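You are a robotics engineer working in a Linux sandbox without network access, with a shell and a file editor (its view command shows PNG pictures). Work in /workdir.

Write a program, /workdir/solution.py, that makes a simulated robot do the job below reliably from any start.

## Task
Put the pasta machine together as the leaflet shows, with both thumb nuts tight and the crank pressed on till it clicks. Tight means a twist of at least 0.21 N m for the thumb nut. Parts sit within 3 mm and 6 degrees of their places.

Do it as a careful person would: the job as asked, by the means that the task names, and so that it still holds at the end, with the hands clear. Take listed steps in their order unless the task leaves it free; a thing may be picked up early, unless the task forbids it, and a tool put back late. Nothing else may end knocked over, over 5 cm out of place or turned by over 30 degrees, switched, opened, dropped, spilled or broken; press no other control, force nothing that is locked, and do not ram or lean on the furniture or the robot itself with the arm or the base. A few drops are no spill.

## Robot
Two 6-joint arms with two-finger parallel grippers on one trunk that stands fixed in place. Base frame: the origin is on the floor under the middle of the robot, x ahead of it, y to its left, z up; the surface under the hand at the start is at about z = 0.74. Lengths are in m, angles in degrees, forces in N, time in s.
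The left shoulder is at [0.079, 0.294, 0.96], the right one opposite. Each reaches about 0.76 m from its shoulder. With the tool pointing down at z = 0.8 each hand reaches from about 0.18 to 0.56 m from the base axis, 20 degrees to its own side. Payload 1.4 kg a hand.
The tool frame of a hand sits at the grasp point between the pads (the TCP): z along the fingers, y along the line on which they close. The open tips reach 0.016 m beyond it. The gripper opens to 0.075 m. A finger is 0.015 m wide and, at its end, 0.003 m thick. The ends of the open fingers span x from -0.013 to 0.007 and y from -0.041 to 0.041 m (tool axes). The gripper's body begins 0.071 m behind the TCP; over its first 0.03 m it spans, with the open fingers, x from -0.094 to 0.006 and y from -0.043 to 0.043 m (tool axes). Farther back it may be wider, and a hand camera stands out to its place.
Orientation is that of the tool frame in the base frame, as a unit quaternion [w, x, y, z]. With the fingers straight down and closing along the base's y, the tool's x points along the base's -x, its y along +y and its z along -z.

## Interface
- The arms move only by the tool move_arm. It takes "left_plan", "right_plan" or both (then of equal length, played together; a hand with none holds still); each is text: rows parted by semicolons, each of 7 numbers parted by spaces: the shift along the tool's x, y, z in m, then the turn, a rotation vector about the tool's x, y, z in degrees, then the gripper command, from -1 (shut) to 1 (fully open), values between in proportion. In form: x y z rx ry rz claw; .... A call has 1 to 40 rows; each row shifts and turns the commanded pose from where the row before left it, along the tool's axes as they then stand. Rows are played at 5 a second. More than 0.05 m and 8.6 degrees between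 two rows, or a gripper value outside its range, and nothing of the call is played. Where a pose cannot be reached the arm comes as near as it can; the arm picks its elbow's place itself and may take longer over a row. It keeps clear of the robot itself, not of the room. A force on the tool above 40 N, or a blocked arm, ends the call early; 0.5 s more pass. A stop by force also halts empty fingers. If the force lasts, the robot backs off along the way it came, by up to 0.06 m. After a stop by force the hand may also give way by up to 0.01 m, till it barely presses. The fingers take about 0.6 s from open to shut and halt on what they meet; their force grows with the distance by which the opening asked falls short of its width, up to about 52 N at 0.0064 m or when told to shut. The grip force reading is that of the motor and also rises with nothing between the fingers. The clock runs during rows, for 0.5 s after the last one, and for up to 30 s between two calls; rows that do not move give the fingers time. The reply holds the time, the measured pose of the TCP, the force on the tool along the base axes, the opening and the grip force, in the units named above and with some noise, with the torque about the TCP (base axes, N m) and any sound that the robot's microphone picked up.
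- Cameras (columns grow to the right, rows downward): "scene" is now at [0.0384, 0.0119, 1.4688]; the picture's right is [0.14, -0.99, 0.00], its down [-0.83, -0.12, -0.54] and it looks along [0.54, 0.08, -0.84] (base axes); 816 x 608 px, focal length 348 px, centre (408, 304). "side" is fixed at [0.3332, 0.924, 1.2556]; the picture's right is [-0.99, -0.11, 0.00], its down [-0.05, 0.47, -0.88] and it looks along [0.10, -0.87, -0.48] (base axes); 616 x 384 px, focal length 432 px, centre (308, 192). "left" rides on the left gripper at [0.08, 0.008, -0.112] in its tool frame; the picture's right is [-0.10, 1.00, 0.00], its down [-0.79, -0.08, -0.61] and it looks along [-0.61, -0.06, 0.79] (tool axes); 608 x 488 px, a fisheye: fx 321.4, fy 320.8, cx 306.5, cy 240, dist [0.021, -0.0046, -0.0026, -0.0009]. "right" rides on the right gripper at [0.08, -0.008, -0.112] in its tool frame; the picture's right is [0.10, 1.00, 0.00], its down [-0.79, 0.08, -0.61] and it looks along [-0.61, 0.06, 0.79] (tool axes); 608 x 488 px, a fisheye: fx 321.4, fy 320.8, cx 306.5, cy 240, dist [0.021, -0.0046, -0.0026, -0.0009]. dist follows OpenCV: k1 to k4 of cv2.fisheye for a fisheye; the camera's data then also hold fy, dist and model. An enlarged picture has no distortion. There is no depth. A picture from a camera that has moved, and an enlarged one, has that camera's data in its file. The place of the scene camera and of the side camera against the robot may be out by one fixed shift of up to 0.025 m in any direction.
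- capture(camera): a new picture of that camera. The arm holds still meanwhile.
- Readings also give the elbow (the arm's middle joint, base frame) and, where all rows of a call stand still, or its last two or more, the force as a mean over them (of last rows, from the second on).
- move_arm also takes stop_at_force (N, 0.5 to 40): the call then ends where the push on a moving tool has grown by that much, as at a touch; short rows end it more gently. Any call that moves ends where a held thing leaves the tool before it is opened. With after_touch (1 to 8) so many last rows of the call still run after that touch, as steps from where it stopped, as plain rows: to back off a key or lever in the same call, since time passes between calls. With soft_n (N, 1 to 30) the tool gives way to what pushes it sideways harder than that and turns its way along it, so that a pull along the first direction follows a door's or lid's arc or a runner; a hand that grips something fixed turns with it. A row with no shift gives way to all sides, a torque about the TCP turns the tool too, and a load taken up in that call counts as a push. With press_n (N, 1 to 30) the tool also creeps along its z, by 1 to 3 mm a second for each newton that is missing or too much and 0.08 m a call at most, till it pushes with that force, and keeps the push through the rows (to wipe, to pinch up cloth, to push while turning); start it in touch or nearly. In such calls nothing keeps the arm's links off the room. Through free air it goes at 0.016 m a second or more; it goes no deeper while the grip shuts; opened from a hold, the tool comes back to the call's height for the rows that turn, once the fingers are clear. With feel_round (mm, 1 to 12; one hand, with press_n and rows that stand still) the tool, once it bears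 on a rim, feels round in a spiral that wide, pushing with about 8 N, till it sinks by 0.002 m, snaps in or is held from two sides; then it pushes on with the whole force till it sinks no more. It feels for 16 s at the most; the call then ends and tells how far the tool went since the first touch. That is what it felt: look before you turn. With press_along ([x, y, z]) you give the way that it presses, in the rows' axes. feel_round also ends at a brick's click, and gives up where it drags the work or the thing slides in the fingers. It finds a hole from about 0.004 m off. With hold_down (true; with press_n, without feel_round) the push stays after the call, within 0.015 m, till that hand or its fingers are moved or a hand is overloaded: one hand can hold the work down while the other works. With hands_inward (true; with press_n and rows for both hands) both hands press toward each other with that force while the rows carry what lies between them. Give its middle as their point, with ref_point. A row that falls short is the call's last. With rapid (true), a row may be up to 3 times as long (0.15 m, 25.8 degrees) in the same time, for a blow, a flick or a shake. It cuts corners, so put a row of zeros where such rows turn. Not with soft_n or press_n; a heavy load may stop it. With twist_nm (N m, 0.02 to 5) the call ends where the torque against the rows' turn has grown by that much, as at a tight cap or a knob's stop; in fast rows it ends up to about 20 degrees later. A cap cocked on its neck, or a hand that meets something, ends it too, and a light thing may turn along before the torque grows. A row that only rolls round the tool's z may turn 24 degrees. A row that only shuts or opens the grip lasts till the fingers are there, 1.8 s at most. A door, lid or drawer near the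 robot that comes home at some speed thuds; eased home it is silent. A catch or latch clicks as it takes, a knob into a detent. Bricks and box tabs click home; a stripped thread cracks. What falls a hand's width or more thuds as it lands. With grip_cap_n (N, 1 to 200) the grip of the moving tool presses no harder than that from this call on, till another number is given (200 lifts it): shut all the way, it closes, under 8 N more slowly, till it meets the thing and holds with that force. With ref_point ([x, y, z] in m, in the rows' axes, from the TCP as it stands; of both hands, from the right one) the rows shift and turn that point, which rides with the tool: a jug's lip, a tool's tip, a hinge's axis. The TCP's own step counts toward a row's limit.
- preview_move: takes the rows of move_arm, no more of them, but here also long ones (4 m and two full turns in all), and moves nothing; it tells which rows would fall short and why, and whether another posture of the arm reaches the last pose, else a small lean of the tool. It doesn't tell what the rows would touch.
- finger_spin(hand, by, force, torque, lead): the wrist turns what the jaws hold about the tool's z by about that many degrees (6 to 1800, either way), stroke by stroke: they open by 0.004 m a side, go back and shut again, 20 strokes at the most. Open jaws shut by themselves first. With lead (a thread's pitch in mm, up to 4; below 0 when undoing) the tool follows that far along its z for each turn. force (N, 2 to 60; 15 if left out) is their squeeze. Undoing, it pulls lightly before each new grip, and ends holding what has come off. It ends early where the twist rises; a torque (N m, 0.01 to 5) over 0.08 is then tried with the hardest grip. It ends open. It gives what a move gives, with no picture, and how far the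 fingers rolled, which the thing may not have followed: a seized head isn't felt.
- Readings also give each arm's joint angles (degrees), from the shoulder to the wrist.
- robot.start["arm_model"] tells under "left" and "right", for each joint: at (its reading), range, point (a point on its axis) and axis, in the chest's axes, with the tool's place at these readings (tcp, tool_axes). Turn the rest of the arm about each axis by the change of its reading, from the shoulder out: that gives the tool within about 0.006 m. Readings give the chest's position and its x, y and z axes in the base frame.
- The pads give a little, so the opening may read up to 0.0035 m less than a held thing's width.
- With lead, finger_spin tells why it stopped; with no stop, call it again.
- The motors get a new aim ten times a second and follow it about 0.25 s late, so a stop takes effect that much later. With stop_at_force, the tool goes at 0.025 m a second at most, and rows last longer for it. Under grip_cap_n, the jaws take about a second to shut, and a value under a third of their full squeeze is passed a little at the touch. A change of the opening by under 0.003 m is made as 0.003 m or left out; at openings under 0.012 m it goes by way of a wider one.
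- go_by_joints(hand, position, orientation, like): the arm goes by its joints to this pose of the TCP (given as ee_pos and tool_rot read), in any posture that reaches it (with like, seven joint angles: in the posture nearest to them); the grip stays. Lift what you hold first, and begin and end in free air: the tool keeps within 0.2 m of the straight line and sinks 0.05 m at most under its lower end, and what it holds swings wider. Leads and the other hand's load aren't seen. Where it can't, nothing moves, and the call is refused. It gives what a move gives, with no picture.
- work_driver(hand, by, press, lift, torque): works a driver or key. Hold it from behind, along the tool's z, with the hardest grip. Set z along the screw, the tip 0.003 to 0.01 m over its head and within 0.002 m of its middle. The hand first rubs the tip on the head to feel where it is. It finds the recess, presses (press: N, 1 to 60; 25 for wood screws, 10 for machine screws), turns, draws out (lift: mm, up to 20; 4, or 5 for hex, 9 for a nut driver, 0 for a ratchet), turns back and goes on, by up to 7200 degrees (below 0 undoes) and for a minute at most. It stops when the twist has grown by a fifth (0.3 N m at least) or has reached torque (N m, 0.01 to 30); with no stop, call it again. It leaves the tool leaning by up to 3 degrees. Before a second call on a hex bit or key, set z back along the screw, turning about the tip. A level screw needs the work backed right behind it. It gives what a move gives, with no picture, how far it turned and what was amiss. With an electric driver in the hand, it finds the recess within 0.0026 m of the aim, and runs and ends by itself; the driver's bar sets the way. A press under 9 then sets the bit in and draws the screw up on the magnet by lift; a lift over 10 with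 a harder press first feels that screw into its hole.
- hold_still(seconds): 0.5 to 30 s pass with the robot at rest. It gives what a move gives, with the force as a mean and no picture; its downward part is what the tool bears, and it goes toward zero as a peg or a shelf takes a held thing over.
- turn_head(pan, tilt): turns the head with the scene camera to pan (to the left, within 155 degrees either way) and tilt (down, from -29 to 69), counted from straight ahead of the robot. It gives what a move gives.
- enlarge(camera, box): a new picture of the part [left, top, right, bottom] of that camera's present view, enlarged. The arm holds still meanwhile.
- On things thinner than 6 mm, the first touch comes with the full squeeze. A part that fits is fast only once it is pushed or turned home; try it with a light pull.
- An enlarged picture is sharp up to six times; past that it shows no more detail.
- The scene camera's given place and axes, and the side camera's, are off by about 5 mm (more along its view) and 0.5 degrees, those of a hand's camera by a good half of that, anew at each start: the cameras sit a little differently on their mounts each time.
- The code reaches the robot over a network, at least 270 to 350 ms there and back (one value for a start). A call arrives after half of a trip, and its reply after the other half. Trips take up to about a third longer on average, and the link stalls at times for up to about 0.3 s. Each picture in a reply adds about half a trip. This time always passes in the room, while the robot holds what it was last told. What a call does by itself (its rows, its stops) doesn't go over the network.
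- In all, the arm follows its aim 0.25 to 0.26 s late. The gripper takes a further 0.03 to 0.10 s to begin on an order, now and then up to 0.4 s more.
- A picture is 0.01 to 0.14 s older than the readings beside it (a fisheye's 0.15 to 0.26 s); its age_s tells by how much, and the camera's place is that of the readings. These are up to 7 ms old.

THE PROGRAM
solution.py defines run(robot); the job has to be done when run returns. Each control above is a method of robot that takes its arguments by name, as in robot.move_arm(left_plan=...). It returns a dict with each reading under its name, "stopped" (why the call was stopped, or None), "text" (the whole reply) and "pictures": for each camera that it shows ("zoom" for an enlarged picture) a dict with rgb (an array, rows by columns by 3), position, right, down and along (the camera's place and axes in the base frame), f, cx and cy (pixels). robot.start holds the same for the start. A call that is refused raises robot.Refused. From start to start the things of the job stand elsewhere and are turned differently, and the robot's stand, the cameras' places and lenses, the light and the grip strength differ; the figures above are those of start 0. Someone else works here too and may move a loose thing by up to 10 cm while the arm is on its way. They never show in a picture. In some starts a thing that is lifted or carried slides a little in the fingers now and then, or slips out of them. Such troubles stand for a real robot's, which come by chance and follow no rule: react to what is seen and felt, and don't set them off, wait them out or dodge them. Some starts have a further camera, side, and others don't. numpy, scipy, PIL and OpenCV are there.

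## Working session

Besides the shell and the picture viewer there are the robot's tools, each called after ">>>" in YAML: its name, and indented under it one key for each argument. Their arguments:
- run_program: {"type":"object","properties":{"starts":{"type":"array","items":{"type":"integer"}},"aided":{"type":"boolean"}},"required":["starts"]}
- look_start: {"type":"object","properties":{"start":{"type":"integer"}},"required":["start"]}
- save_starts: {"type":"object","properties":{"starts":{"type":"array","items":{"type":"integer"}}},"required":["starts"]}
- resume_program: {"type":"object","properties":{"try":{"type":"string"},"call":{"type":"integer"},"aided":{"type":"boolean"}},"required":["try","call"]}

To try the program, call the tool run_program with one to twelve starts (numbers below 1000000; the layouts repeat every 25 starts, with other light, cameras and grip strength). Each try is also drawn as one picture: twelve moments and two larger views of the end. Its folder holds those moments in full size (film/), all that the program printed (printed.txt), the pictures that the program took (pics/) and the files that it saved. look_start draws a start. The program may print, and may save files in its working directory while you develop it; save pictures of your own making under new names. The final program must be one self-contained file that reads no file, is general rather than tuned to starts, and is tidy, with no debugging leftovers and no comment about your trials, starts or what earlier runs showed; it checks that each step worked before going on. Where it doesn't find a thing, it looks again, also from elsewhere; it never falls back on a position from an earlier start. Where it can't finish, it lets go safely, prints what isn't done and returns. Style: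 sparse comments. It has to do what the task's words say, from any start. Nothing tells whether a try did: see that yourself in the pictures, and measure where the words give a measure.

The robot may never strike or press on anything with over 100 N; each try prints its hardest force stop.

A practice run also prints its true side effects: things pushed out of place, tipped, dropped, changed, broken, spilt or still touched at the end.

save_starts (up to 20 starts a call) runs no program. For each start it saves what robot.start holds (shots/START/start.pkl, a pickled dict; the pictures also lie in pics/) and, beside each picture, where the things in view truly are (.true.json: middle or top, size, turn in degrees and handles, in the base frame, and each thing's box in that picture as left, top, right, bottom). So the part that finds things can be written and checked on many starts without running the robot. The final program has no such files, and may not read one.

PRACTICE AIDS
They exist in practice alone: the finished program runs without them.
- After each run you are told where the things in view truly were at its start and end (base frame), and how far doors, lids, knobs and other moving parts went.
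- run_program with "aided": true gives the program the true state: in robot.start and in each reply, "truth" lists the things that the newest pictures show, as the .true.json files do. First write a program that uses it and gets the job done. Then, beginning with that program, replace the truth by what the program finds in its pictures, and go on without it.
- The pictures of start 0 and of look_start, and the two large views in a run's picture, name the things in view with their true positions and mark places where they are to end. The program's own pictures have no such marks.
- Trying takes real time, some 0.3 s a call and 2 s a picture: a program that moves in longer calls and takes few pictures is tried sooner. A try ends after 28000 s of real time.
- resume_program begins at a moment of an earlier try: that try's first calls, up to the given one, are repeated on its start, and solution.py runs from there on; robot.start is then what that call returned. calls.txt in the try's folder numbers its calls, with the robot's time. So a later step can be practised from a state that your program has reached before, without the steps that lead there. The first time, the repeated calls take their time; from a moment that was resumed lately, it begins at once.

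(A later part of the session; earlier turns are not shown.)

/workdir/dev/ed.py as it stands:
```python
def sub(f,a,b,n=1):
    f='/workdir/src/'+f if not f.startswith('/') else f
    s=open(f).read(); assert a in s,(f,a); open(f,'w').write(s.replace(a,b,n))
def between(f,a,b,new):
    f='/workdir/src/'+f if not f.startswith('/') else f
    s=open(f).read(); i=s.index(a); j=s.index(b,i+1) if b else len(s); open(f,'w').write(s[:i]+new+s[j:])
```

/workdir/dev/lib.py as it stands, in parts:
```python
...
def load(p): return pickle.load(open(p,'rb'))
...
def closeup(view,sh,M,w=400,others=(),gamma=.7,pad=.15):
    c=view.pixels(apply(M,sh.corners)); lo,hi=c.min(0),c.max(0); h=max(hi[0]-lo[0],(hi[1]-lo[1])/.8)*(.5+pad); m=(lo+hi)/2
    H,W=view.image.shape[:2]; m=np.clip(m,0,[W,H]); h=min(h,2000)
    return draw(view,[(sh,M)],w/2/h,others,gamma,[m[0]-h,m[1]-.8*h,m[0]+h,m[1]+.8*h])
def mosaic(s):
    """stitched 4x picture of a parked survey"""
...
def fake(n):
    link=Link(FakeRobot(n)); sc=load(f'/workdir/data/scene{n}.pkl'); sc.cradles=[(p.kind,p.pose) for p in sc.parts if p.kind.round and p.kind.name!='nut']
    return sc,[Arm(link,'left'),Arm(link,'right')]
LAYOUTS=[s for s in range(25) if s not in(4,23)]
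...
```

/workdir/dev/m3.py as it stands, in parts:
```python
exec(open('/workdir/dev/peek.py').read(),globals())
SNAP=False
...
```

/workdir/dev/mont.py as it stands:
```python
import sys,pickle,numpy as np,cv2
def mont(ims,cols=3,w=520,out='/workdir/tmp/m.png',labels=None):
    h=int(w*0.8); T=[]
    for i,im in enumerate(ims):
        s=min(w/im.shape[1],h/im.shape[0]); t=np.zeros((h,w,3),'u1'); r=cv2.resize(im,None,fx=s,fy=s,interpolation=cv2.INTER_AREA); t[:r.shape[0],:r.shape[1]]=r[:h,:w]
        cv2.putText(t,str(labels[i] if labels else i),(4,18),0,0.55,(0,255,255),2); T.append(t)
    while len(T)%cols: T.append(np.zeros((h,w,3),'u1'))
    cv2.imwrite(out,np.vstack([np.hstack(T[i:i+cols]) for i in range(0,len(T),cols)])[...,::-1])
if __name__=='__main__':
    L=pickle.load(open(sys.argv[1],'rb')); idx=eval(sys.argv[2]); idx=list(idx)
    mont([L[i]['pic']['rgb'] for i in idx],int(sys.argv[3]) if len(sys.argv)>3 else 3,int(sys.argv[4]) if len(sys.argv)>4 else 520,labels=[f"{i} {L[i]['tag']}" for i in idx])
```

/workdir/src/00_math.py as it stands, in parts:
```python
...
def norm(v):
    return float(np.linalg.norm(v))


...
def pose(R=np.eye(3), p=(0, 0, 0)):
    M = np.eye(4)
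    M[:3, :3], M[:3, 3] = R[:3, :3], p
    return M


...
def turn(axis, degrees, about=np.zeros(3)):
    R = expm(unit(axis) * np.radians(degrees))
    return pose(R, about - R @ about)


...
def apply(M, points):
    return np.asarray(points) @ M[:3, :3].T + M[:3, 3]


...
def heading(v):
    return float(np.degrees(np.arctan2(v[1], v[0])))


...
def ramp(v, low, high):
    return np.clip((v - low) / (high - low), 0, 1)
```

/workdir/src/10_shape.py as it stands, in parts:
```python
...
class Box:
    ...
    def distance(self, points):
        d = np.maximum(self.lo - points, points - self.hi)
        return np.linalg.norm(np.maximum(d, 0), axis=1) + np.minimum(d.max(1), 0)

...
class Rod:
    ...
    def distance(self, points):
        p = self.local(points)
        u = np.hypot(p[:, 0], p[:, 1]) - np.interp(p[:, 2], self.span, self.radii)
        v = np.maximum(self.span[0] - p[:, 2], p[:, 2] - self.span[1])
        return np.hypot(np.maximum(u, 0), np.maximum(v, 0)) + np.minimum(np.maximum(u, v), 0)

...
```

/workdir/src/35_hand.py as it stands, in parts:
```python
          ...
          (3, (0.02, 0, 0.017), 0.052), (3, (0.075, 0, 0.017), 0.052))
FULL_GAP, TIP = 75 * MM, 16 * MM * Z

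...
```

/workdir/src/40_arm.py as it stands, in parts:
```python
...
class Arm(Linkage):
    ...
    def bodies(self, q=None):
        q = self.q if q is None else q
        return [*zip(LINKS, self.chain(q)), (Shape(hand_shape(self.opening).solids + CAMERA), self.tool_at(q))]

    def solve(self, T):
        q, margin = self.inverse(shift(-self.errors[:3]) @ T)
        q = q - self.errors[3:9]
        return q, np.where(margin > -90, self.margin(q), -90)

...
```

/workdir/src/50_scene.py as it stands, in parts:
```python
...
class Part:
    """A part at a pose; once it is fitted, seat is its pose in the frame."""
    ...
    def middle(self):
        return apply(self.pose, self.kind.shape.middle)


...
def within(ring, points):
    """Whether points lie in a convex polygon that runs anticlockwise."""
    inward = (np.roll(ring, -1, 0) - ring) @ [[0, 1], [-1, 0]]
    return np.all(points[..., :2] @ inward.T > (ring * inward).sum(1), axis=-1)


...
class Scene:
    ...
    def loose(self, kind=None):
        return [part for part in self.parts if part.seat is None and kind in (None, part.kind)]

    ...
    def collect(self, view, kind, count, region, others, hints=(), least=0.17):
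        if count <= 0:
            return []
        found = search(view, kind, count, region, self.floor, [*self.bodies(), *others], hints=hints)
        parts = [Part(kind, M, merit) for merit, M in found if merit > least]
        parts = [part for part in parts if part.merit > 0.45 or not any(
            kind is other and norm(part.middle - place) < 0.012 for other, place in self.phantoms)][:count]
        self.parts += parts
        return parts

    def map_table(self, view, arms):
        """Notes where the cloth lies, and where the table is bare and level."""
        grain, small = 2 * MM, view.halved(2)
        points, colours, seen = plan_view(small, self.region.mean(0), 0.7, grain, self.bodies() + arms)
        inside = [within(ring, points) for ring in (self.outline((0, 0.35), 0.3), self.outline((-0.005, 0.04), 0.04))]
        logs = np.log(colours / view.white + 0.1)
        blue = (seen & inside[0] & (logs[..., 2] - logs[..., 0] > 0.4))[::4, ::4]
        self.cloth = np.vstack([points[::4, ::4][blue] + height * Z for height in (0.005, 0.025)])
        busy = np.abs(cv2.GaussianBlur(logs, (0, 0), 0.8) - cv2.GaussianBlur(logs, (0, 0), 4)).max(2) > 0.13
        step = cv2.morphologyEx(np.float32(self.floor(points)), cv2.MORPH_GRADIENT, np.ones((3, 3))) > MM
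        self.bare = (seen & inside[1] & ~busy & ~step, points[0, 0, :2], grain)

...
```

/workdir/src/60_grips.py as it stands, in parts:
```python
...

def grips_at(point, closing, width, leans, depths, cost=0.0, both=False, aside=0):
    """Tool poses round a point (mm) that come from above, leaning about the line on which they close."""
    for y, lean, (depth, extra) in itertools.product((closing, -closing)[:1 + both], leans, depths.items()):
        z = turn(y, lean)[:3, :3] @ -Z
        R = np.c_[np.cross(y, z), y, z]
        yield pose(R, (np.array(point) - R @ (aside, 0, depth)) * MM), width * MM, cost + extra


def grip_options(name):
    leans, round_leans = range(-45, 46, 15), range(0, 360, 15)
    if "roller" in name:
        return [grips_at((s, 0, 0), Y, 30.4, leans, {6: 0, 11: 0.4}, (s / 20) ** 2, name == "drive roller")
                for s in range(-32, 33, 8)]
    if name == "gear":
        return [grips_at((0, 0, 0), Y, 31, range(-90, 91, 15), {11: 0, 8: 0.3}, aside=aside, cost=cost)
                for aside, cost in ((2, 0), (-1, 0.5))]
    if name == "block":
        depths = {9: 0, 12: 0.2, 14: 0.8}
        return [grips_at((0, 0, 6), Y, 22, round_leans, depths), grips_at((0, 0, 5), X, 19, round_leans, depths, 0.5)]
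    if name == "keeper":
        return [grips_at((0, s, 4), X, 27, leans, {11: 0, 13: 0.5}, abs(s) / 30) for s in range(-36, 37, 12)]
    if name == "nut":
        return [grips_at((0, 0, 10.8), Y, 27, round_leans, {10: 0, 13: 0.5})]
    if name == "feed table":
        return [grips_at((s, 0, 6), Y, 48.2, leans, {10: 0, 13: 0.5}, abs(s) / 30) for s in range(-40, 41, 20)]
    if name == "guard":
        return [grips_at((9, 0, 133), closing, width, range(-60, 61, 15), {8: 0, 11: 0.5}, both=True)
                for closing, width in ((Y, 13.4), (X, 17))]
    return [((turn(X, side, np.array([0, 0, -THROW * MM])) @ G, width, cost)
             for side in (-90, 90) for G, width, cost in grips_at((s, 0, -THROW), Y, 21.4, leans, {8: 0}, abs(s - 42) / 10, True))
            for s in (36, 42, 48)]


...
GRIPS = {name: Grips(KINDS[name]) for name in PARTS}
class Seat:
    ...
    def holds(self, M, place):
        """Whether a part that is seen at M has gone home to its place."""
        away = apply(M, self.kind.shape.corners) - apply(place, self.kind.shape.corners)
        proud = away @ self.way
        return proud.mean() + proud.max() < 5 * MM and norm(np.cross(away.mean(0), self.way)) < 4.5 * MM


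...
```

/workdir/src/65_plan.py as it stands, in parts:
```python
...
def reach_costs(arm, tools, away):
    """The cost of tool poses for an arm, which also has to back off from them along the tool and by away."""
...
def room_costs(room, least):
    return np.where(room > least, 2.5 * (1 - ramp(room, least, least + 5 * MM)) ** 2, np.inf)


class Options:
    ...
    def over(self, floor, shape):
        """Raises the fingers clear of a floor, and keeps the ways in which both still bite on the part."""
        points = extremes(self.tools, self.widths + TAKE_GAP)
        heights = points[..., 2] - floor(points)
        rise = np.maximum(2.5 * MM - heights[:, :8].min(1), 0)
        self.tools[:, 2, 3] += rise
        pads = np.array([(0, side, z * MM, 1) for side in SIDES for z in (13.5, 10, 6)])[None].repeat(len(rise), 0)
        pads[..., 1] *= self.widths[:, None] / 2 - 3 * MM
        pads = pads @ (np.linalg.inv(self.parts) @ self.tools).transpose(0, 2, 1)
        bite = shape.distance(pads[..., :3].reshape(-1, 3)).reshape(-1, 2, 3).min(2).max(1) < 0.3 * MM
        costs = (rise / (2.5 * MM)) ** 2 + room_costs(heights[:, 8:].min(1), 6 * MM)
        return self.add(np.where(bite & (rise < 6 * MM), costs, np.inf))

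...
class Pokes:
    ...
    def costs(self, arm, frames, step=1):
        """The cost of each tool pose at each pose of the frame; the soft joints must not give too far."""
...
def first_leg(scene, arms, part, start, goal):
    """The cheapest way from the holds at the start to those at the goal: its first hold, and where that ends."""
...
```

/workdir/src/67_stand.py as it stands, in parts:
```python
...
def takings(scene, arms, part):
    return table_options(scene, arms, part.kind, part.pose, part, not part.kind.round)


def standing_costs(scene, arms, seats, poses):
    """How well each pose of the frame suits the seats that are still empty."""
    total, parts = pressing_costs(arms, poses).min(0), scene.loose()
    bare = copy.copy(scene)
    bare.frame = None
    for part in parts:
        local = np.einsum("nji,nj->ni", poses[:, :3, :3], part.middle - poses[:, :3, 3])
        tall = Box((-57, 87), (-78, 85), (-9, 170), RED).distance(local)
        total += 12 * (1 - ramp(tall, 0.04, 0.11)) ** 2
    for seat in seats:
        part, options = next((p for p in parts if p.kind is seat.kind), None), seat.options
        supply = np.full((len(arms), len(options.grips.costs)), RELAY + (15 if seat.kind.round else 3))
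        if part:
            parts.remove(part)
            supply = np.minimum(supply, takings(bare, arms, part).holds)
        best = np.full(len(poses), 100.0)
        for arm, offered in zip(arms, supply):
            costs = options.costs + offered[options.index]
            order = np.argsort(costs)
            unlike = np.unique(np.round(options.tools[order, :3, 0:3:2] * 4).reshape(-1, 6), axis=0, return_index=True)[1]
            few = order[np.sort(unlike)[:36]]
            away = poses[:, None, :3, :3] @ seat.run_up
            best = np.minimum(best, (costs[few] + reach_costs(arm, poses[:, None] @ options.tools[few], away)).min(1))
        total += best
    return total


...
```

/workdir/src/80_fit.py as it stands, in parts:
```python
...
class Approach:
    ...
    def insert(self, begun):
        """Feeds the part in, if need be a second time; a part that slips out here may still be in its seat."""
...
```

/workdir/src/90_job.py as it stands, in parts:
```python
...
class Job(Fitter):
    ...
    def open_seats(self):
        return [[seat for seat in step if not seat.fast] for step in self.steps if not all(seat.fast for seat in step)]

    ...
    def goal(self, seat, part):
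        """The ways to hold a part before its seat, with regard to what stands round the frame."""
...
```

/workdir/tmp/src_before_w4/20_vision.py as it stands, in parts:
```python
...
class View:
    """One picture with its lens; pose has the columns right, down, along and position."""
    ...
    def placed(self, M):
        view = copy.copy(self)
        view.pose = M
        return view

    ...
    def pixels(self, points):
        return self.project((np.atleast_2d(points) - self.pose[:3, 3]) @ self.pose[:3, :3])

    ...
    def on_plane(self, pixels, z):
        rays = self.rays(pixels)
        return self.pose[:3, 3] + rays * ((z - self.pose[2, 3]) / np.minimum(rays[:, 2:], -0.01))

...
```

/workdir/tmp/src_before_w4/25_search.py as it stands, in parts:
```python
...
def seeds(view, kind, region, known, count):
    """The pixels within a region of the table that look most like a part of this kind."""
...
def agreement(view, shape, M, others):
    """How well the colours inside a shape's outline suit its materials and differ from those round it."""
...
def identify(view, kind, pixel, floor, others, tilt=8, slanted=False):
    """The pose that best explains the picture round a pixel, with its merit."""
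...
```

```bash
cd /workdir; cat > /tmp/e5.py <<'EOF'
import sys; sys.path.insert(0,'/workdir/dev')
from ed import *
f='65_plan.py'
sub(f,"room_costs(heights[:, 8:].min(1), 6 * MM)","room_costs(heights[:, 8:].min(1), 4 * MM)")
f='35_hand.py'
sub(f,"FULL_GAP, TIP =","BALLS = (((-0.044, 0, -0.085), 0.06), ((-0.044, 0, -0.17), 0.06), ((0.09, 0, -0.116), 0.035))\nFULL_GAP, TIP =")
f='67_stand.py'
between(f,'''            away = poses[:, None, :3, :3] @ seat.run_up''','        total += best','''            tools, away = poses[:, None] @ options.tools[few], poses[:, None, :3, :3] @ seat.run_up
            rated = costs[few] + reach_costs(arm, tools, away)
            reached = np.isfinite(rated)
            for (shape, M), (centre, radius) in itertools.product(scene.fixtures, BALLS):
                places = ((tools @ np.r_[centre, 1])[..., :3] + away)[reached]
                rated[reached] += room_costs(shape.distance(apply(inv(M), places)) - radius, 0.02)
            best = np.minimum(best, rated.min(1))
''')
EOF
python3 /tmp/e5.py; cd dev; cat > /tmp/a.py <<'EOF'
from lib import *
for n in (6,9,18,3):
    job=load(f'/workdir/tmp/fake{n}.pkl'); sc=job.scene
    seat=job.open_seats()[0][0]; p=sc.loose(seat.kind)[0]
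    g=job.goal(seat,p); s=takings(sc,job.arms,p); t=time.time(); leg=first_leg(sc,job.arms,p,s.holds,g.holds); print(n,leg.cost,leg.hold,time.time()-t)
ims=[]
for n,name in ((21,'crank'),(7,'guard'),(3,'guard'),(18,'guard'),(19,'keeper'),(21,'guard')):
    sc=load(f'/workdir/data/scene{n}.pkl'); v=View(mosaic(n)[1],sc.white).placed(sc.eye)
    p=max(sc.loose(KINDS[name]),key=lambda p:norm(p.middle[:2])); print(n,name,p.middle,p.pose[:3,:3].round(2).tolist(),p.merit)
    ims.append(cv2.resize(closeup(v,*p.body,500,pad=.9 if name!='guard' else .4),(500,400)))
cv2.imwrite('/workdir/tmp/m.png',np.vstack([np.hstack(ims[:3]),np.hstack(ims[3:])])[...,::-1])
EOF
rm -f ../tmp/m.png; PYTHONPATH=$PYTHONPATH:. python3 /tmp/a.py
```

```text
6 inf (np.int64(0), np.int64(0)) 1.417417287826538
9 26.183392188109693 (np.int64(0), np.int64(11)) 1.5883572101593018
18 28.728817919787705 (np.int64(1), np.int64(22)) 1.4845683574676514
3 inf (np.int64(0), np.int64(0)) 1.4753105640411377
21 crank [0.2081 0.4129 0.7508] [[0.06, -0.13, 0.99], [-0.96, 0.27, 0.09], [-0.28, -0.95, -0.11]] 0.2859102840837698
7 guard [ 0.3484 -0.0697  0.7615] [[-0.02, 0.26, -0.96], [0.0, -0.96, -0.26], [-1.0, -0.0, 0.02]] 0.2874827274858513
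3 guard [ 0.6599 -0.2614  0.7615] [[0.0, 0.28, 0.96], [-0.01, 0.96, -0.28], [-1.0, -0.01, 0.0]] 0.4907290363866148
18 guard [ 0.6672 -0.3922  0.7603] [[-0.02, 0.74, 0.67], [-0.03, 0.67, -0.74], [-1.0, -0.04, 0.01]] 0.4948798717297095
19 keeper [ 0.6855 -0.2001  0.7563] [[-0.0, -1.0, -0.01], [1.0, -0.0, 0.02], [-0.02, -0.01, 1.0]] 0.7349624494317212
21 guard [ 0.5626 -0.5649  0.8184] [[-0.53, -0.85, -0.0], [0.85, -0.53, -0.0], [0.0, -0.0, 1.0]] 0.48324708951355116
```

View /workdir/tmp/m.png

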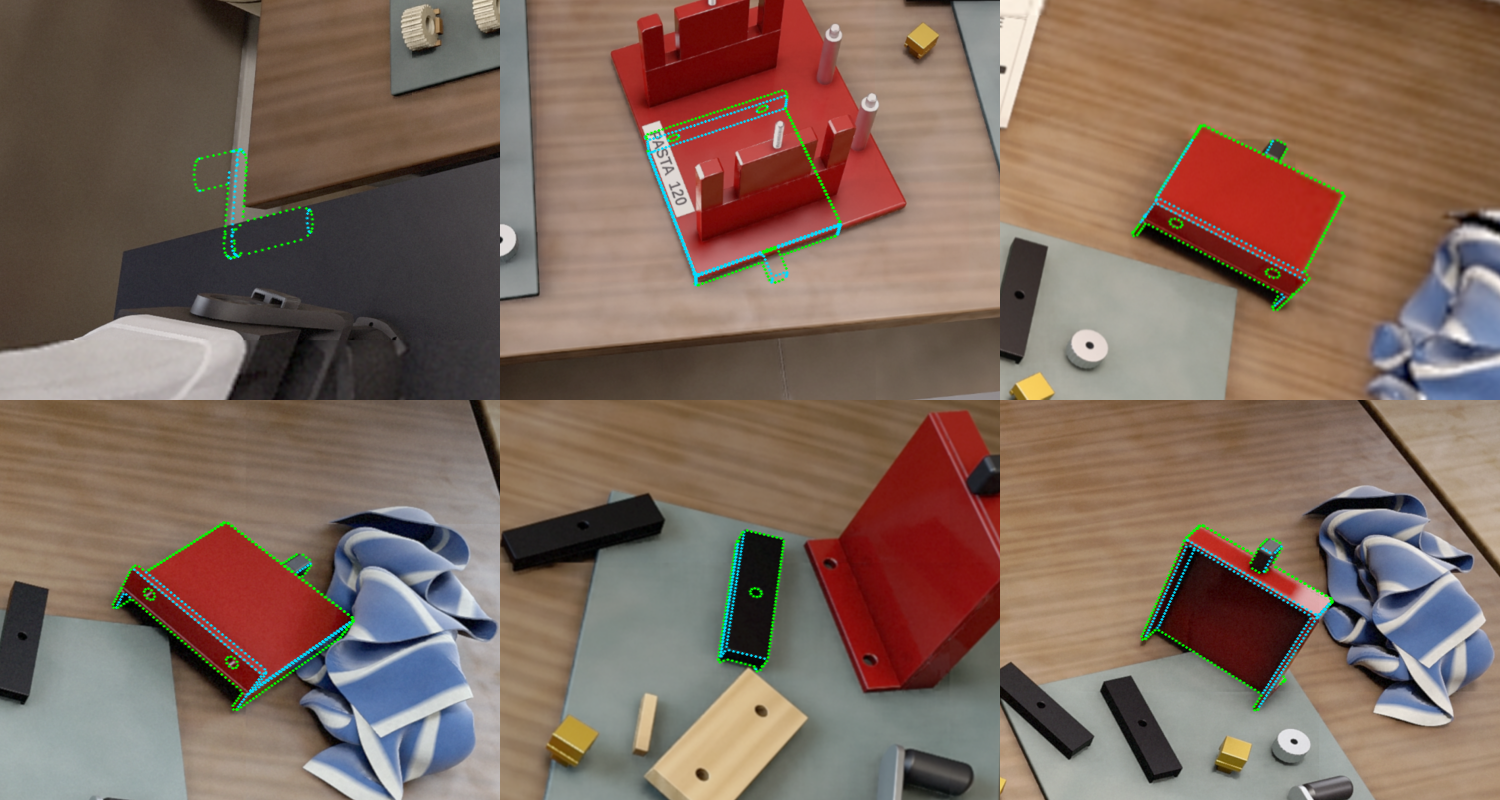

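```bash
cd /workdir/dev; cat > /tmp/a.py <<'EOF'
from lib import *
rows=[]
for n in LAYOUTS:
    sc=load(f'/workdir/data/scene{n}.pkl'); v=View(mosaic(n)[1],sc.white).placed(sc.eye); ims=[]
    for name,c in (('crank',1),('guard',1),('nut',2)):
        ps=sc.loose(KINDS[name])
        for i in range(c):
            if i<len(ps):
                im=cv2.resize(closeup(v,*ps[i].body,130,pad=.25),(130,104)); cv2.putText(im,f'{n} {ps[i].merit:.2f}',(2,12),0,.42,(255,255,255),1)
            else: im=np.zeros((104,130,3),'u1')
            ims.append(im)
    rows.append(np.hstack(ims))
rows.append(rows[0]*0)
cv2.imwrite('/workdir/tmp/m.png',np.hstack([np.vstack(rows[i:i+8]) for i in (0,8,16)])[...,::-1])
EOF
rm -f ../tmp/m.png; PYTHONPATH=$PYTHONPATH:. python3 /tmp/a.py; cat ../src/25_search.py | sed -n 1,133p; cat t_scene.py
```

```text
# ---------------------------------------------------------------- searching a picture

def covered(view, bodies, margin=0):
    mask = np.zeros(view.image.shape[:2], np.uint8)
    for shape, M in bodies:
        for solid in shape.solids:
            corners = view.pixels(apply(M, list(itertools.product(*zip(solid.lo - margin, solid.hi + margin)))))
            if np.abs(corners).max() < 2e4:
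                cv2.fillConvexPoly(mask, cv2.convexHull(np.round(corners).astype(np.int32)), 1)
    return mask


def seeds(view, kind, region, known, count):
    """The pixels within a region of the table that look most like a part of this kind."""
    size = kind.shape.size
    ring = view.pixels(np.c_[region, np.full(len(region), MAT_Z)])
    scale = view.scale(view.on_plane(np.array(view.image.shape[1::-1]) / 2, MAT_Z)[0])
    level = max(0, int(round(np.log2(size * scale / 45))))
    small, width = view.halved(level), size * scale / 2 ** level
    free = cv2.fillPoly(np.zeros(small.image.shape[:2], np.uint8), [np.int32(ring.clip(-2e4, 2e4) / 2 ** level)], 1)
    free = np.float32(free > covered(small, known, MM))
    like, girth, logs = small.like(kind.colour), kind.girth * width / size, np.log(small.image + 20)
    coloured = cv2.GaussianBlur(like * free, (0, 0), girth / 3) - 0.8 * cv2.GaussianBlur(like, (0, 0), girth)
    ground = np.log(cv2.medianBlur(np.uint8(small.image), 2 * int(1.5 * girth) + 1) + np.float32(20))
    odd = cv2.GaussianBlur(np.float32(ramp(np.abs(logs - ground).max(2), 0.1, 0.3)) * free, (0, 0), girth / 3)
    free *= 1 - 0.8 * ramp(cv2.GaussianBlur(small.like(CLOTH), (0, 0), girth / 2), 0.05, 0.25)
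    fields = [field * free for field in (coloured * (0.3 + odd), odd * (0.3 + cv2.GaussianBlur(like, (0, 0), girth / 3)))]
    for i in range(count):
        _, value, _, peak = cv2.minMaxLoc(fields[i % 2])
        for field in fields:
            cv2.circle(field, peak, int(girth) + 1, 0, -1)
        if value > 0.02:
            yield np.array(peak) * 2.0 ** level


def lying(kind, R, xy, floor):
    """The pose of a part that lies turned by R with its middle over xy; floor gives the height under points."""
    skin = apply(R, kind.shape.skin(kind.shape.size / 12) - kind.shape.middle)
    return shift(*xy, kind.lift + np.max(floor(xy + 0.8 * skin[:, :2]) - skin[:, 2])) @ R @ shift(-kind.shape.middle)


def lying_at(view, kind, R, pixel, floor):
    M = lying(kind, R, view.on_plane(pixel, MAT_Z + kind.girth / 2)[0, :2], floor)
    return lying(kind, R, view.on_plane(pixel, apply(M, kind.shape.middle)[2])[0, :2], floor)


def agreement(view, shape, M, others):
    """How well the colours inside a shape's outline suit its materials and differ from those round it."""
    points, middle = apply(M, shape.skin(shape.size / 16)), apply(M, shape.middle)
    pixels = view.pixels(points + 0.1 * (middle - points))
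    pixels = pixels[view.shows(pixels)]
    _, _, material, owner = trace([(shape, M), *others], view.pose[:3, 3], view.rays(pixels))
    mine = (owner == 0) & (material != HOLE)
    if mine.sum() < 0.35 * len(points):
        return 0.0
    colours, material = view.colours(pixels[mine]) / view.white, material[mine]
    rim = outline(view, shape, M)
    outside = np.vstack([rim.pixels + side * rim.normals * 3 * MM * view.scale(middle) for side in SIDES])
    outside = outside[trace([(shape, M)], view.pose[:3, 3], view.rays(outside))[3] < 0][::2]
    if not len(outside):
        return 0.0
    apart = np.abs(np.log(colours[::2, None] + 0.2) - np.log(view.colours(outside) / view.white + 0.2)).max(2)
    distinct = ramp(np.mean(ramp(np.percentile(apart, 25, axis=1), 0.04, 0.14)), 0.1, 0.55)
    return float(distinct * np.mean([max(likeness(colours[material == m], m, view.glare).mean(),
                                         (0.7 if view.glare else 0.3) * (m in SHINY)) for m in set(material)]))


def merit_of(view, shape, found, others):
    return found.support * (0.2 + 0.8 * agreement(view, shape, found.pose, others))


def overlaps(shape, M, bodies):
    skin = apply(M, shape.skin())
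    return any(np.mean(other.distance(apply(inv(N), skin)) < 0.5 * MM) > 0.15 for other, N in bodies)


def identify(view, kind, pixel, floor, others, tilt=8, slanted=False):
    """The pose that best explains the picture round a pixel, with its merit."""
    shape, trials = kind.shape, []
    view, ray = view.cropped(pixel, 1.1 * shape.size * view.scale(view.on_plane(pixel, MAT_Z)[0]) + 20), view.rays(pixel)
    pixel = view.pixels(view.pose[:3, 3] + ray)[0]
    near = [(s, M) for s, M in others if norm(view.pixels(apply(M, s.middle))[0] - pixel)
            < 0.6 * (s.size + shape.size) * view.scale(apply(M, s.middle))]
    for R in kind.slants(300) if slanted else kind.attitudes(6 if shape.size > 4 * kind.girth else 12):
        M, score = slide(view, shape, lying_at(view, kind, R, pixel, floor), 0.35 * shape.size, near)
        trials.append((score, R, M))
    trials.sort(key=lambda trial: -trial[0])
    trials = trials[:12] if slanted else trials[:3] + [
        t for rest in kind.rests for t in [t for t in trials if angle(t[1][2, :3], rest[2, :3]) < 1][:1 + view.glare]]
    best = (0.0, None)
    for _, R, M in {trial[0]: trial for trial in trials}.values():
        M = lying_at(view, kind, R, view.pixels(apply(M, shape.middle))[0], floor)
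        found = fit(view, shape, M, (30, 30, 3, tilt, tilt, 15), near, blur=shape.size / 35, finest=shape.size / 300)
        merit = merit_of(view, shape, found, near)
        if merit > best[0] and not overlaps(shape, found.pose, near):
            best = (merit, found.pose)
    return best


def mistaken(view, kind, merit, M, floor, others):
    """Whether what looks like a gear is rather a nut, or the other way round."""
    rival = KINDS.get({"gear": "nut", "nut": "gear"}.get(kind.name))
    return bool(rival) and identify(view, rival, view.pixels(apply(M, kind.shape.middle))[0], floor, others)[0] > merit + 0.03


def search(view, kind, count, region, floor, known, tilt=8, hints=()):
    """Poses for parts of a kind, the best first, each with its merit; hints are poses that they had before."""
    shape, found = kind.shape, []

    def distinct():
        kept = []
        for merit, M in sorted((f for f in found if f[0] > 0), key=lambda f: -f[0]):
            middle = apply(M, shape.middle)
            apart = [np.cross(apply(N, shape.middle) - middle, unit(middle - view.pose[:3, 3])) for _, N in kept]
            if all(norm(v) > 0.55 * kind.girth for v in apart) and not overlaps(shape, M, [(shape, N) for _, N in kept]):
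                kept.append((merit, M))
        return kept

    for M in hints:
        again = refine(view, shape, M, (2, 2, 1, 2, 2, 2), known, 4 * MM)
        moved = np.linalg.norm(apply(again.pose, shape.corners) - apply(M, shape.corners), axis=1).max()
        merit = merit_of(view, shape, again, known)
        found.append((merit + 0.08, M) if moved < 5 * MM and merit > 0.2 else (merit, again.pose))
    for pixel in seeds(view, kind, region, known, 4 * count + 12):
        sure = [(shape, M) for merit, M in distinct() if merit > 0.45]
        if len(sure) >= count:
            break
        if trace(sure, view.pose[:3, 3], view.rays(pixel))[3][0] < 0:
            merit, M = identify(view, kind, pixel, floor, known, tilt)
            found += [] if 0.15 < merit < 0.45 and mistaken(view, kind, merit, M, floor, known) else [(merit, M)]
    return distinct()


from lib import *
from multiprocessing import Pool
cv2.setNumThreads(1)
def one(s):
    p,m=mosaic(s); sc=Scene(); t=time.time(); ok=sc.find_bench(p); v=View(m,sc.white)
    px=v.pixels(np.c_[np.tile(sc.region,(2,1)),np.repeat([TABLE_Z,TABLE_Z+.1],4)]); lo=np.maximum(px.min(0),0).astype(int)//16*16; hi=px.max(0).astype(int)
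    v.image=v.image[lo[1]:hi[1],lo[0]:hi[0]].copy(); v.centre=v.centre-lo; sc.read(v,[]); v=v.placed(sc.eye); C=true_frame(s)@inv(sc.frame); errs=[]; worst=0
    for t_ in truth(s):
        k=[k for k in PARTS if k in t_['name']]
        if k:
            d=min([norm(apply(C,p.middle)-t_['centre']) for p in sc.parts if p.kind.name==k[0]]+[9])
            if d>.009: errs.append((k[0][:5],int(d*1e3)))
            else: worst=max(worst,d)
    low=' '.join(f'{k[:2]}{100*min([p.merit for p in sc.loose(KINDS[k])]+[9]):.0f}' for k in PARTS)
    print(s,ok,len(sc.parts),'%.0fs'%(time.time()-t),low,round(worst*1e3,1),errs,flush=True)
    im=draw(v,[p.body for p in sc.parts]+[(SHAPES['mat'],M) for M in sc.mats],1,[(FRAME,sc.frame)]+sc.fixtures,.75)
    cv2.imwrite(f'/workdir/tmp/parts{s}.png',im[...,::-1]); pickle.dump(sc,open(f'/workdir/data/scene{s}.pkl','wb'))
if __name__=='__main__': Pool(2).map(one,eval(sys.argv[1]),1)
```

View /workdir/tmp/m.png

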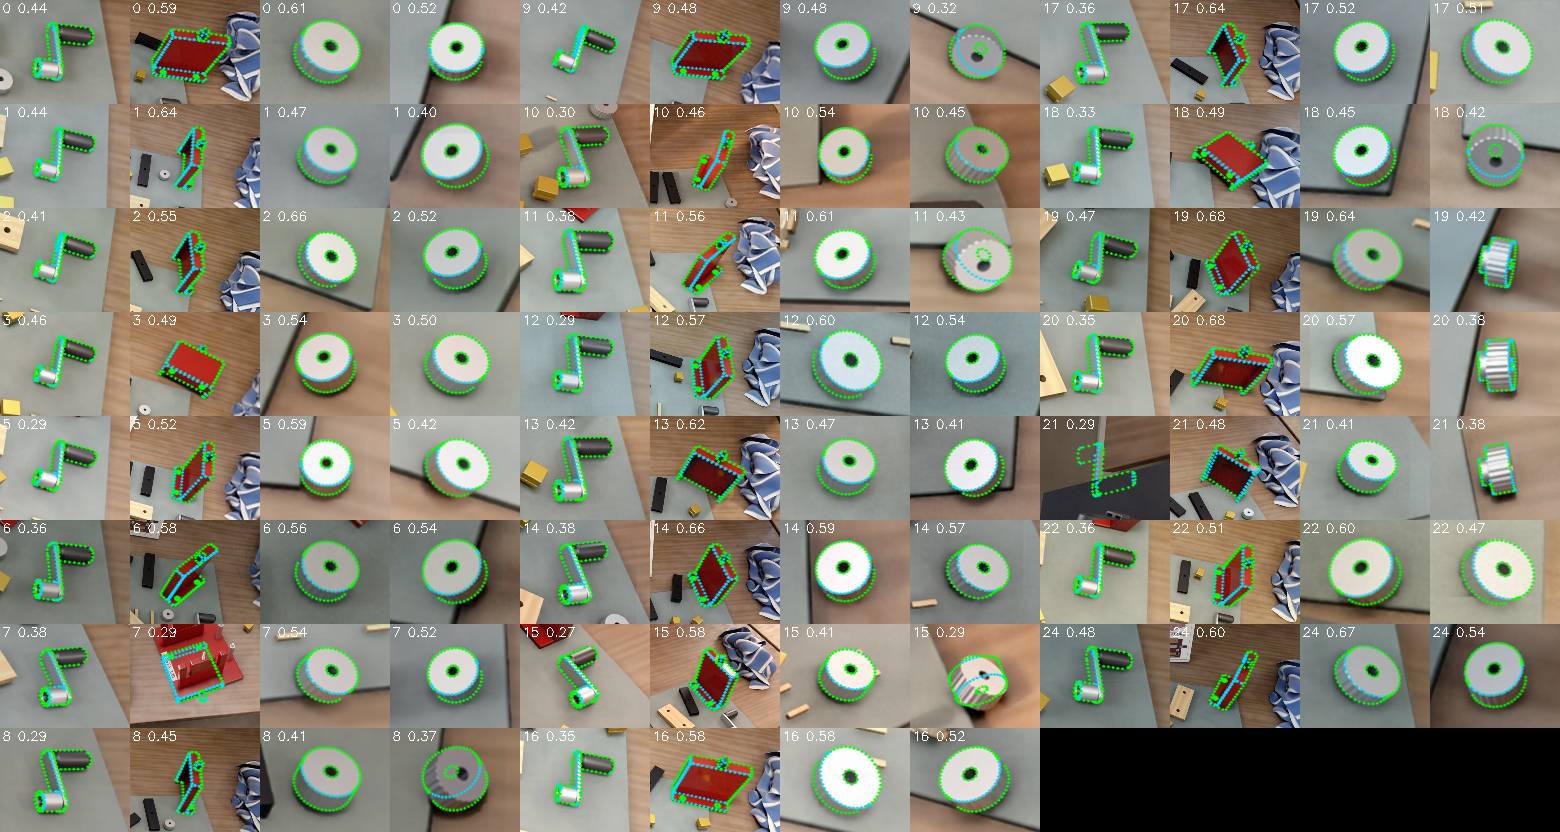

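```bash
cd /workdir/dev; rm -f ../tmp/m.png; python3 -c "
import cv2,numpy as np
ims=[cv2.imread(f'/workdir/tmp/parts{n}.png') for n in (7,21)]
ims=[cv2.resize(i,(1400,int(1400*i.shape[0]/i.shape[1])),interpolation=cv2.INTER_AREA) for i in ims]
cv2.imwrite('/workdir/tmp/m.png',np.vstack(ims))"
```

```text
(no output)
```

View /workdir/tmp/m.png

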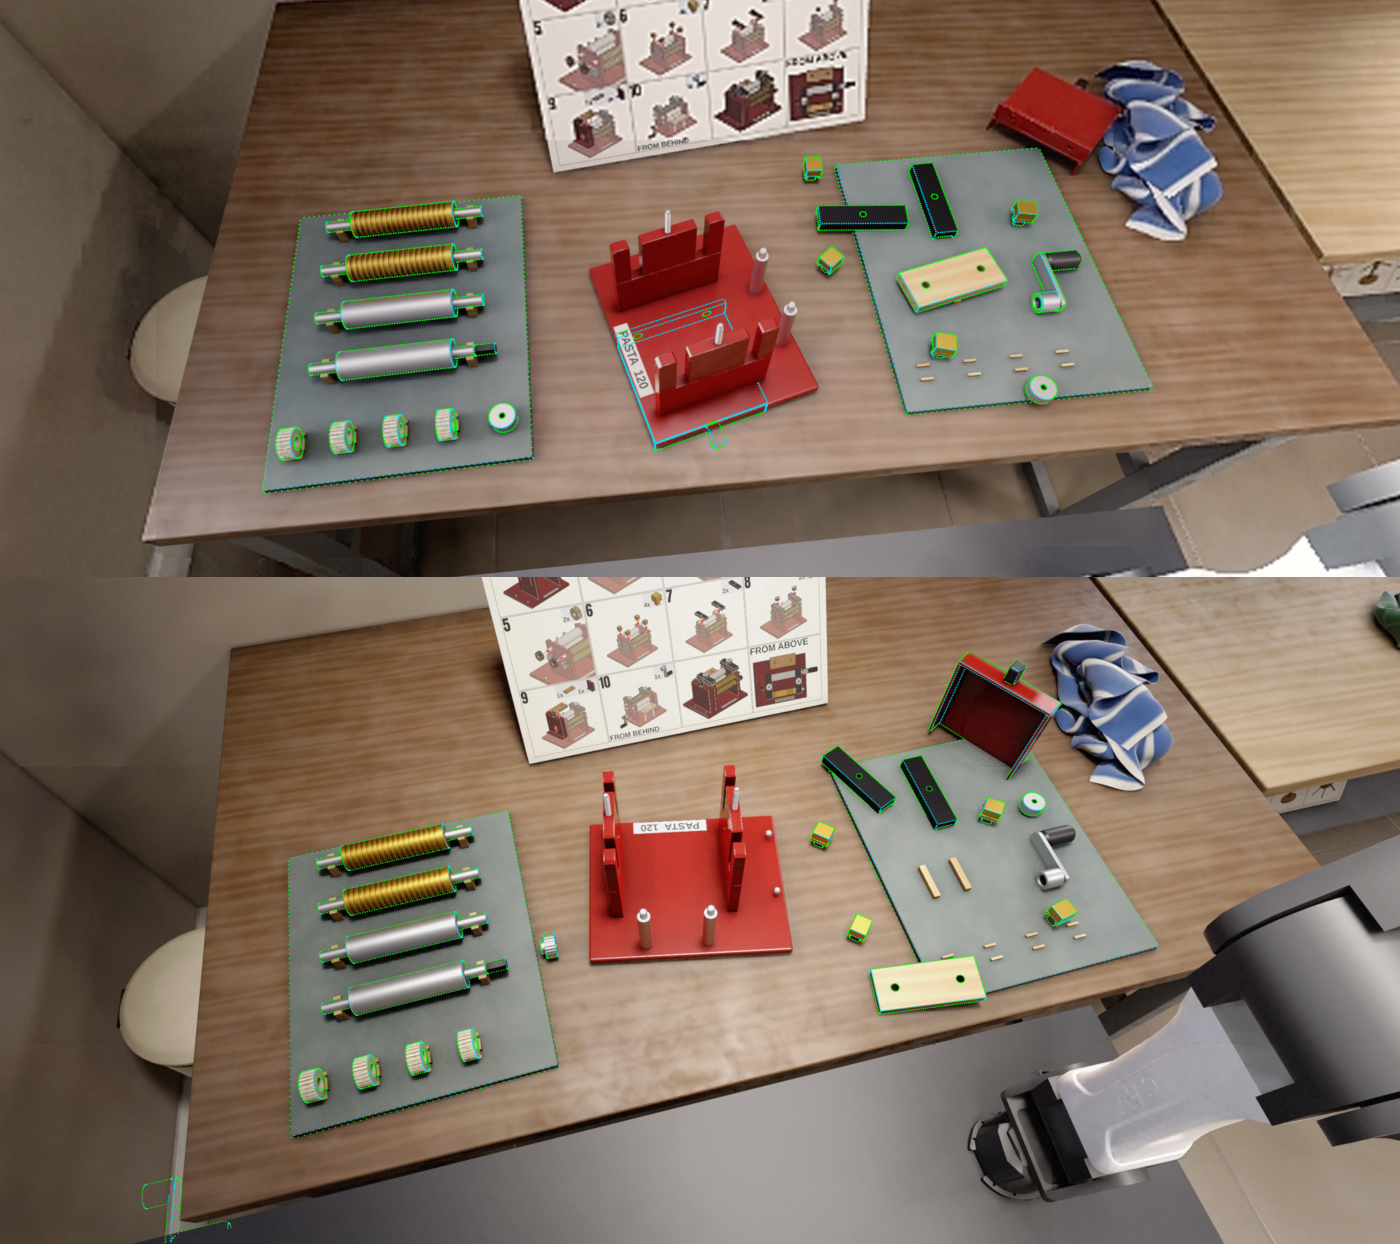

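```bash
cd /workdir/dev; cat > /tmp/a.py <<'EOF'
from lib import *
ims=[]
for n,name,xy in ((7,'guard',(1055,115)),(21,'crank',(1052,280))):
    sc=load(f'/workdir/data/scene{n}.pkl'); v=View(mosaic(n)[1],sc.white)
    px=v.pixels(np.c_[np.tile(sc.region,(2,1)),np.repeat([TABLE_Z,TABLE_Z+.1],4)]); lo=np.maximum(px.min(0),0).astype(int)//16*16; hi=px.max(0).astype(int)
    v.image=v.image[lo[1]:hi[1],lo[0]:hi[0]].copy(); v.centre=v.centre-lo; v=v.placed(sc.eye)
    k=v.image.shape[1]/1400; pixel=np.array(xy)*k; kind=KINDS[name]
    known=[b for b in sc.bodies() if b[0] is not kind.shape]
    S=list(seeds(v,kind,sc.region,known,16)); print([int(norm(s-pixel)) for s in S], within(sc.region,v.on_plane(pixel,MAT_Z)))
    for s in [pixel]+[s for s in S if norm(s-pixel)<130]:
        m,M=identify(v,kind,s,sc.floor,known); print(n,m,M is not None and M[2,:3])
        if M is not None:
            f=fit(v,kind.shape,M,(3,3,3,3,3,3),known,MM); print('  ',f.support,agreement(v,kind.shape,M,known))
            ims.append(cv2.resize(closeup(v,kind.shape,M,400,pad=.3),(400,320)))
ims=ims[:8]
while len(ims)%4: ims.append(ims[0]*0)
cv2.imwrite('/workdir/tmp/m.png',np.vstack([np.hstack(ims[i:i+4]) for i in range(0,len(ims),4)])[...,::-1])
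EOF
rm -f ../tmp/m.png; PYTHONPATH=$PYTHONPATH:. python3 /tmp/a.py
```

```text
[10, 907, 1567, 761, 1398, 1224, 405, 526, 1467] [ True]
7 0.3161862821604598 [ 0.9885  0.0476 -0.1435]
   0.3433938628933443 0.9387521147727966
7 0.2872969843906309 [-0.9991 -0.037   0.0188]
   0.3993972903048841 0.65
[42, 427, 46, 406, 392, 381, 2040, 385, 2059, 470, 2022, 2077, 1987, 252, 2004, 465] [ True]
21 0.266083159958844 [-0.0046  0.9999 -0.0119]
   0.4353317191059249 0.5168604850769043
21 0.2674339679320725 [-0.0054  0.9999 -0.0127]
   0.43541076261328826 0.5171124339103699
21 0.26771495564033687 [-0.0047  0.9999 -0.0121]
   0.43542948246873 0.5168925523757935
```

View /workdir/tmp/m.png

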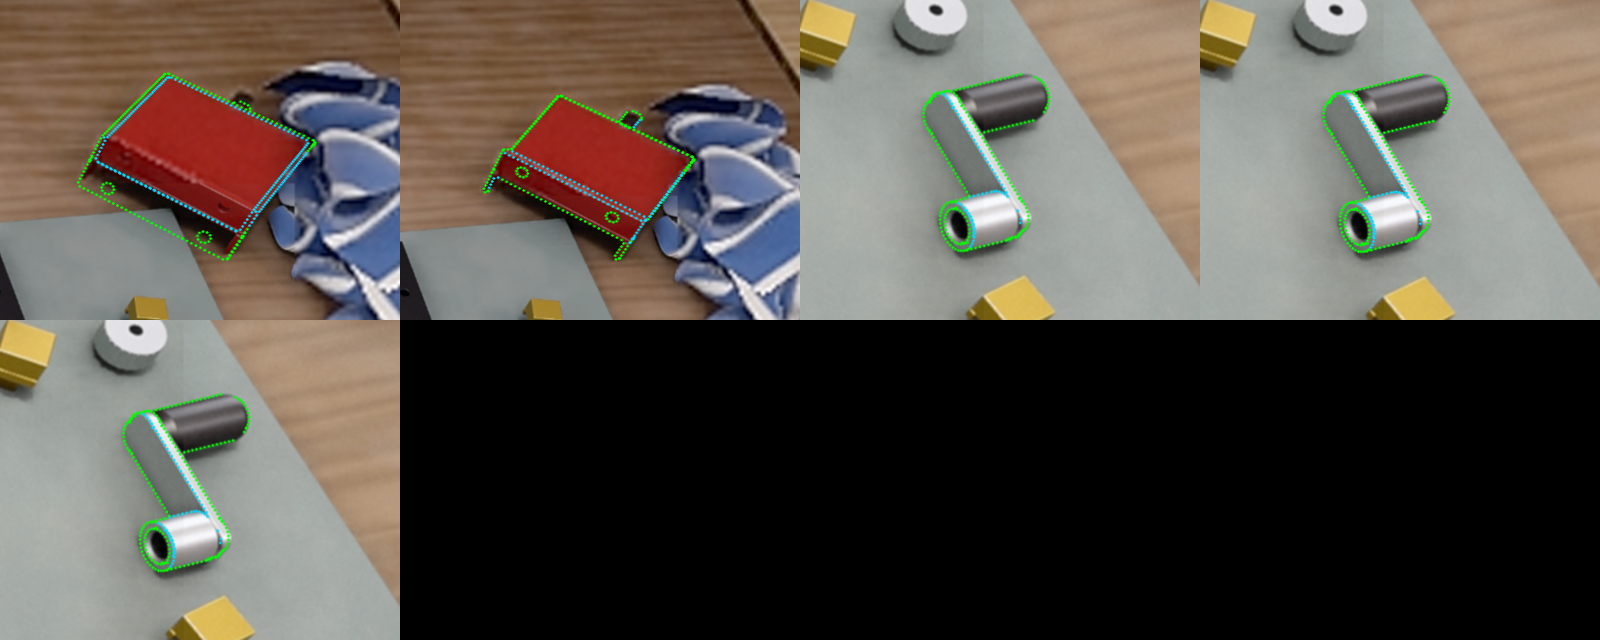

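```bash
cd /workdir; cat > /tmp/e6.py <<'EOF'
import sys; sys.path.insert(0,'/workdir/dev')
from ed import *
f='25_search.py'
sub(f,'''    return any(np.mean(other.distance(apply(inv(N), skin)) < 0.5 * MM) > 0.15 for other, N in bodies)
''','''    depths = (-other.distance(apply(inv(N), skin)) for other, N in bodies)
    return any(np.mean(depth > -0.5 * MM) > 0.15 or np.mean(depth > 3 * MM) > 0.03 for depth in depths)
''')
f='50_scene.py'
between(f,'''        parts = [Part(kind, M, merit) for merit, M in found if merit > least]''','''        parts = [part for part in parts if part.merit > 0.45''','''        parts = sorted((Part(kind, M, merit) for merit, M in found if merit > least), key=self.doubt)
''')
sub(f,'''    def map_table(self''','''    def doubt(self, part):
        """Ranks finds by their merit, and by how near to the mats they lie."""
        away = min(SHAPES["mat"].distance(apply(inv(M), [part.middle]))[0] for M in self.mats)
        return part.merit * (0.25 * ramp(away, 0.03, 0.15) - 1)

    def map_table(self''')
f='60_grips.py'
between(f,'''        return [grips_at((9, 0, 133)''','''    return [((turn(X, side''','''        return [*(grips_at((9, 0, 133), closing, width, range(-60, 61, 15), {8: 0, 11: 0.5}, both=True)
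                  for closing, width in ((Y, 13.4), (X, 17))),
                *(grips_at((-13, y, 3), Z, 6, range(-30, 31, 15), {8: 2}, abs(y) / 30, True, down=X) for y in (-52, -22, 0, 22, 52)),
                *(grips_at((15, 60.6 * s, z), Y, 4, range(-45, 46, 15), {10: 4}, abs(z - 60) / 30, True, down=-X)
                  for s in SIDES for z in (20, 60, 95))]
''')
sub(f,'''def grips_at(point, closing, width, leans, depths, cost=0.0, both=False, aside=0):''','''def grips_at(point, closing, width, leans, depths, cost=0.0, both=False, aside=0, down=-Z):''')
sub(f,"z = turn(y, lean)[:3, :3] @ -Z","z = turn(y, lean)[:3, :3] @ down")
EOF
python3 /tmp/e6.py; cd dev; python3 t_scene.py "[7,21]"; cat > /tmp/a.py <<'EOF'
from lib import *
print(len(GRIPS['guard'].costs))
for n in (3,7,18):
    sc,arms=fake(n); p=sc.loose(KINDS['guard'])[0]; sc.parts=[p]; s=takings(sc,arms,p); print(n,p.middle,p.pose[2,:3],p.merit,s.holds.min(1),np.isfinite(s.holds).sum(1))
job=load(f'/workdir/tmp/fake19.pkl'); sc=job.scene
for p in sc.loose(): print(p.kind.name,p.middle,heading(p.pose[:3,1]),norm((p.middle-job.arms[1].base)[:2]),heading(p.middle-job.arms[1].base),takings(sc,job.arms,p).holds.min(1))
arm=job.arms[1]
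for lean in (0,10,15,20,30,45,60):
    print(lean,max(r for r in np.arange(.4,.85,.002) if arm.solve(pose(turn(Y,180-lean),(arm.base[0]+r,arm.base[1],.765)))[1]>2))
EOF
PYTHONPATH=$PYTHONPATH:. python3 /tmp/a.py
```

```text
21 True 19 34s gu48 gr46 fe69 ke79 dr37 sm29 bl63 ge29 cr27 nu38 6.4 []
7 True 19 35s gu29 gr44 fe84 ke73 dr50 sm33 bl69 ge38 cr38 nu52 3.5 []
185
3 [ 0.6599 -0.2614  0.7615] [-1.     -0.0055  0.0019] 0.4907290363866148 [   inf 2.3954] [ 0 47]
7 [ 0.6953 -0.5976  0.7636] [-0.9991 -0.037   0.0188] 0.2872969843906309 [inf inf] [0 0]
18 [ 0.6672 -0.3922  0.7603] [-0.9993 -0.0375  0.0072] 0.4948798717297095 [   inf 3.1736] [ 0 25]
guard [ 0.7061 -0.2785  0.8181] 23.047628437217348 0.6464454415623471 1.9036189051242591 [  inf 2.225]
feed table [ 0.5555 -0.1953  0.7652] -116.90554587876842 0.5064180843671837 11.9318504468303 [14.6014  0.1108]
keeper [ 0.707  -0.0818  0.7559] 121.45009803888975 0.6828601241784215 18.638069993242883 [inf inf]
crank [ 0.5557 -0.3081  0.7587] -17.266617933350975 0.49578052545080054 -0.9395052489214765 [  inf 4.321]
nut [ 0.4212 -0.2528  0.7578] 101.9834195217707 0.3642932170014906 7.449209378586145 [1.5978 0.0012]
nut [0.4585 0.2866 0.7538] -82.76500835689556 0.7091781093196614 55.81058816299309 [0.4127    inf]
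0 0.4860000000000001
10 0.5280000000000001
15 0.5480000000000002
20 0.5700000000000002
30 0.6120000000000002
45 0.6700000000000003
60 0.7160000000000003
```

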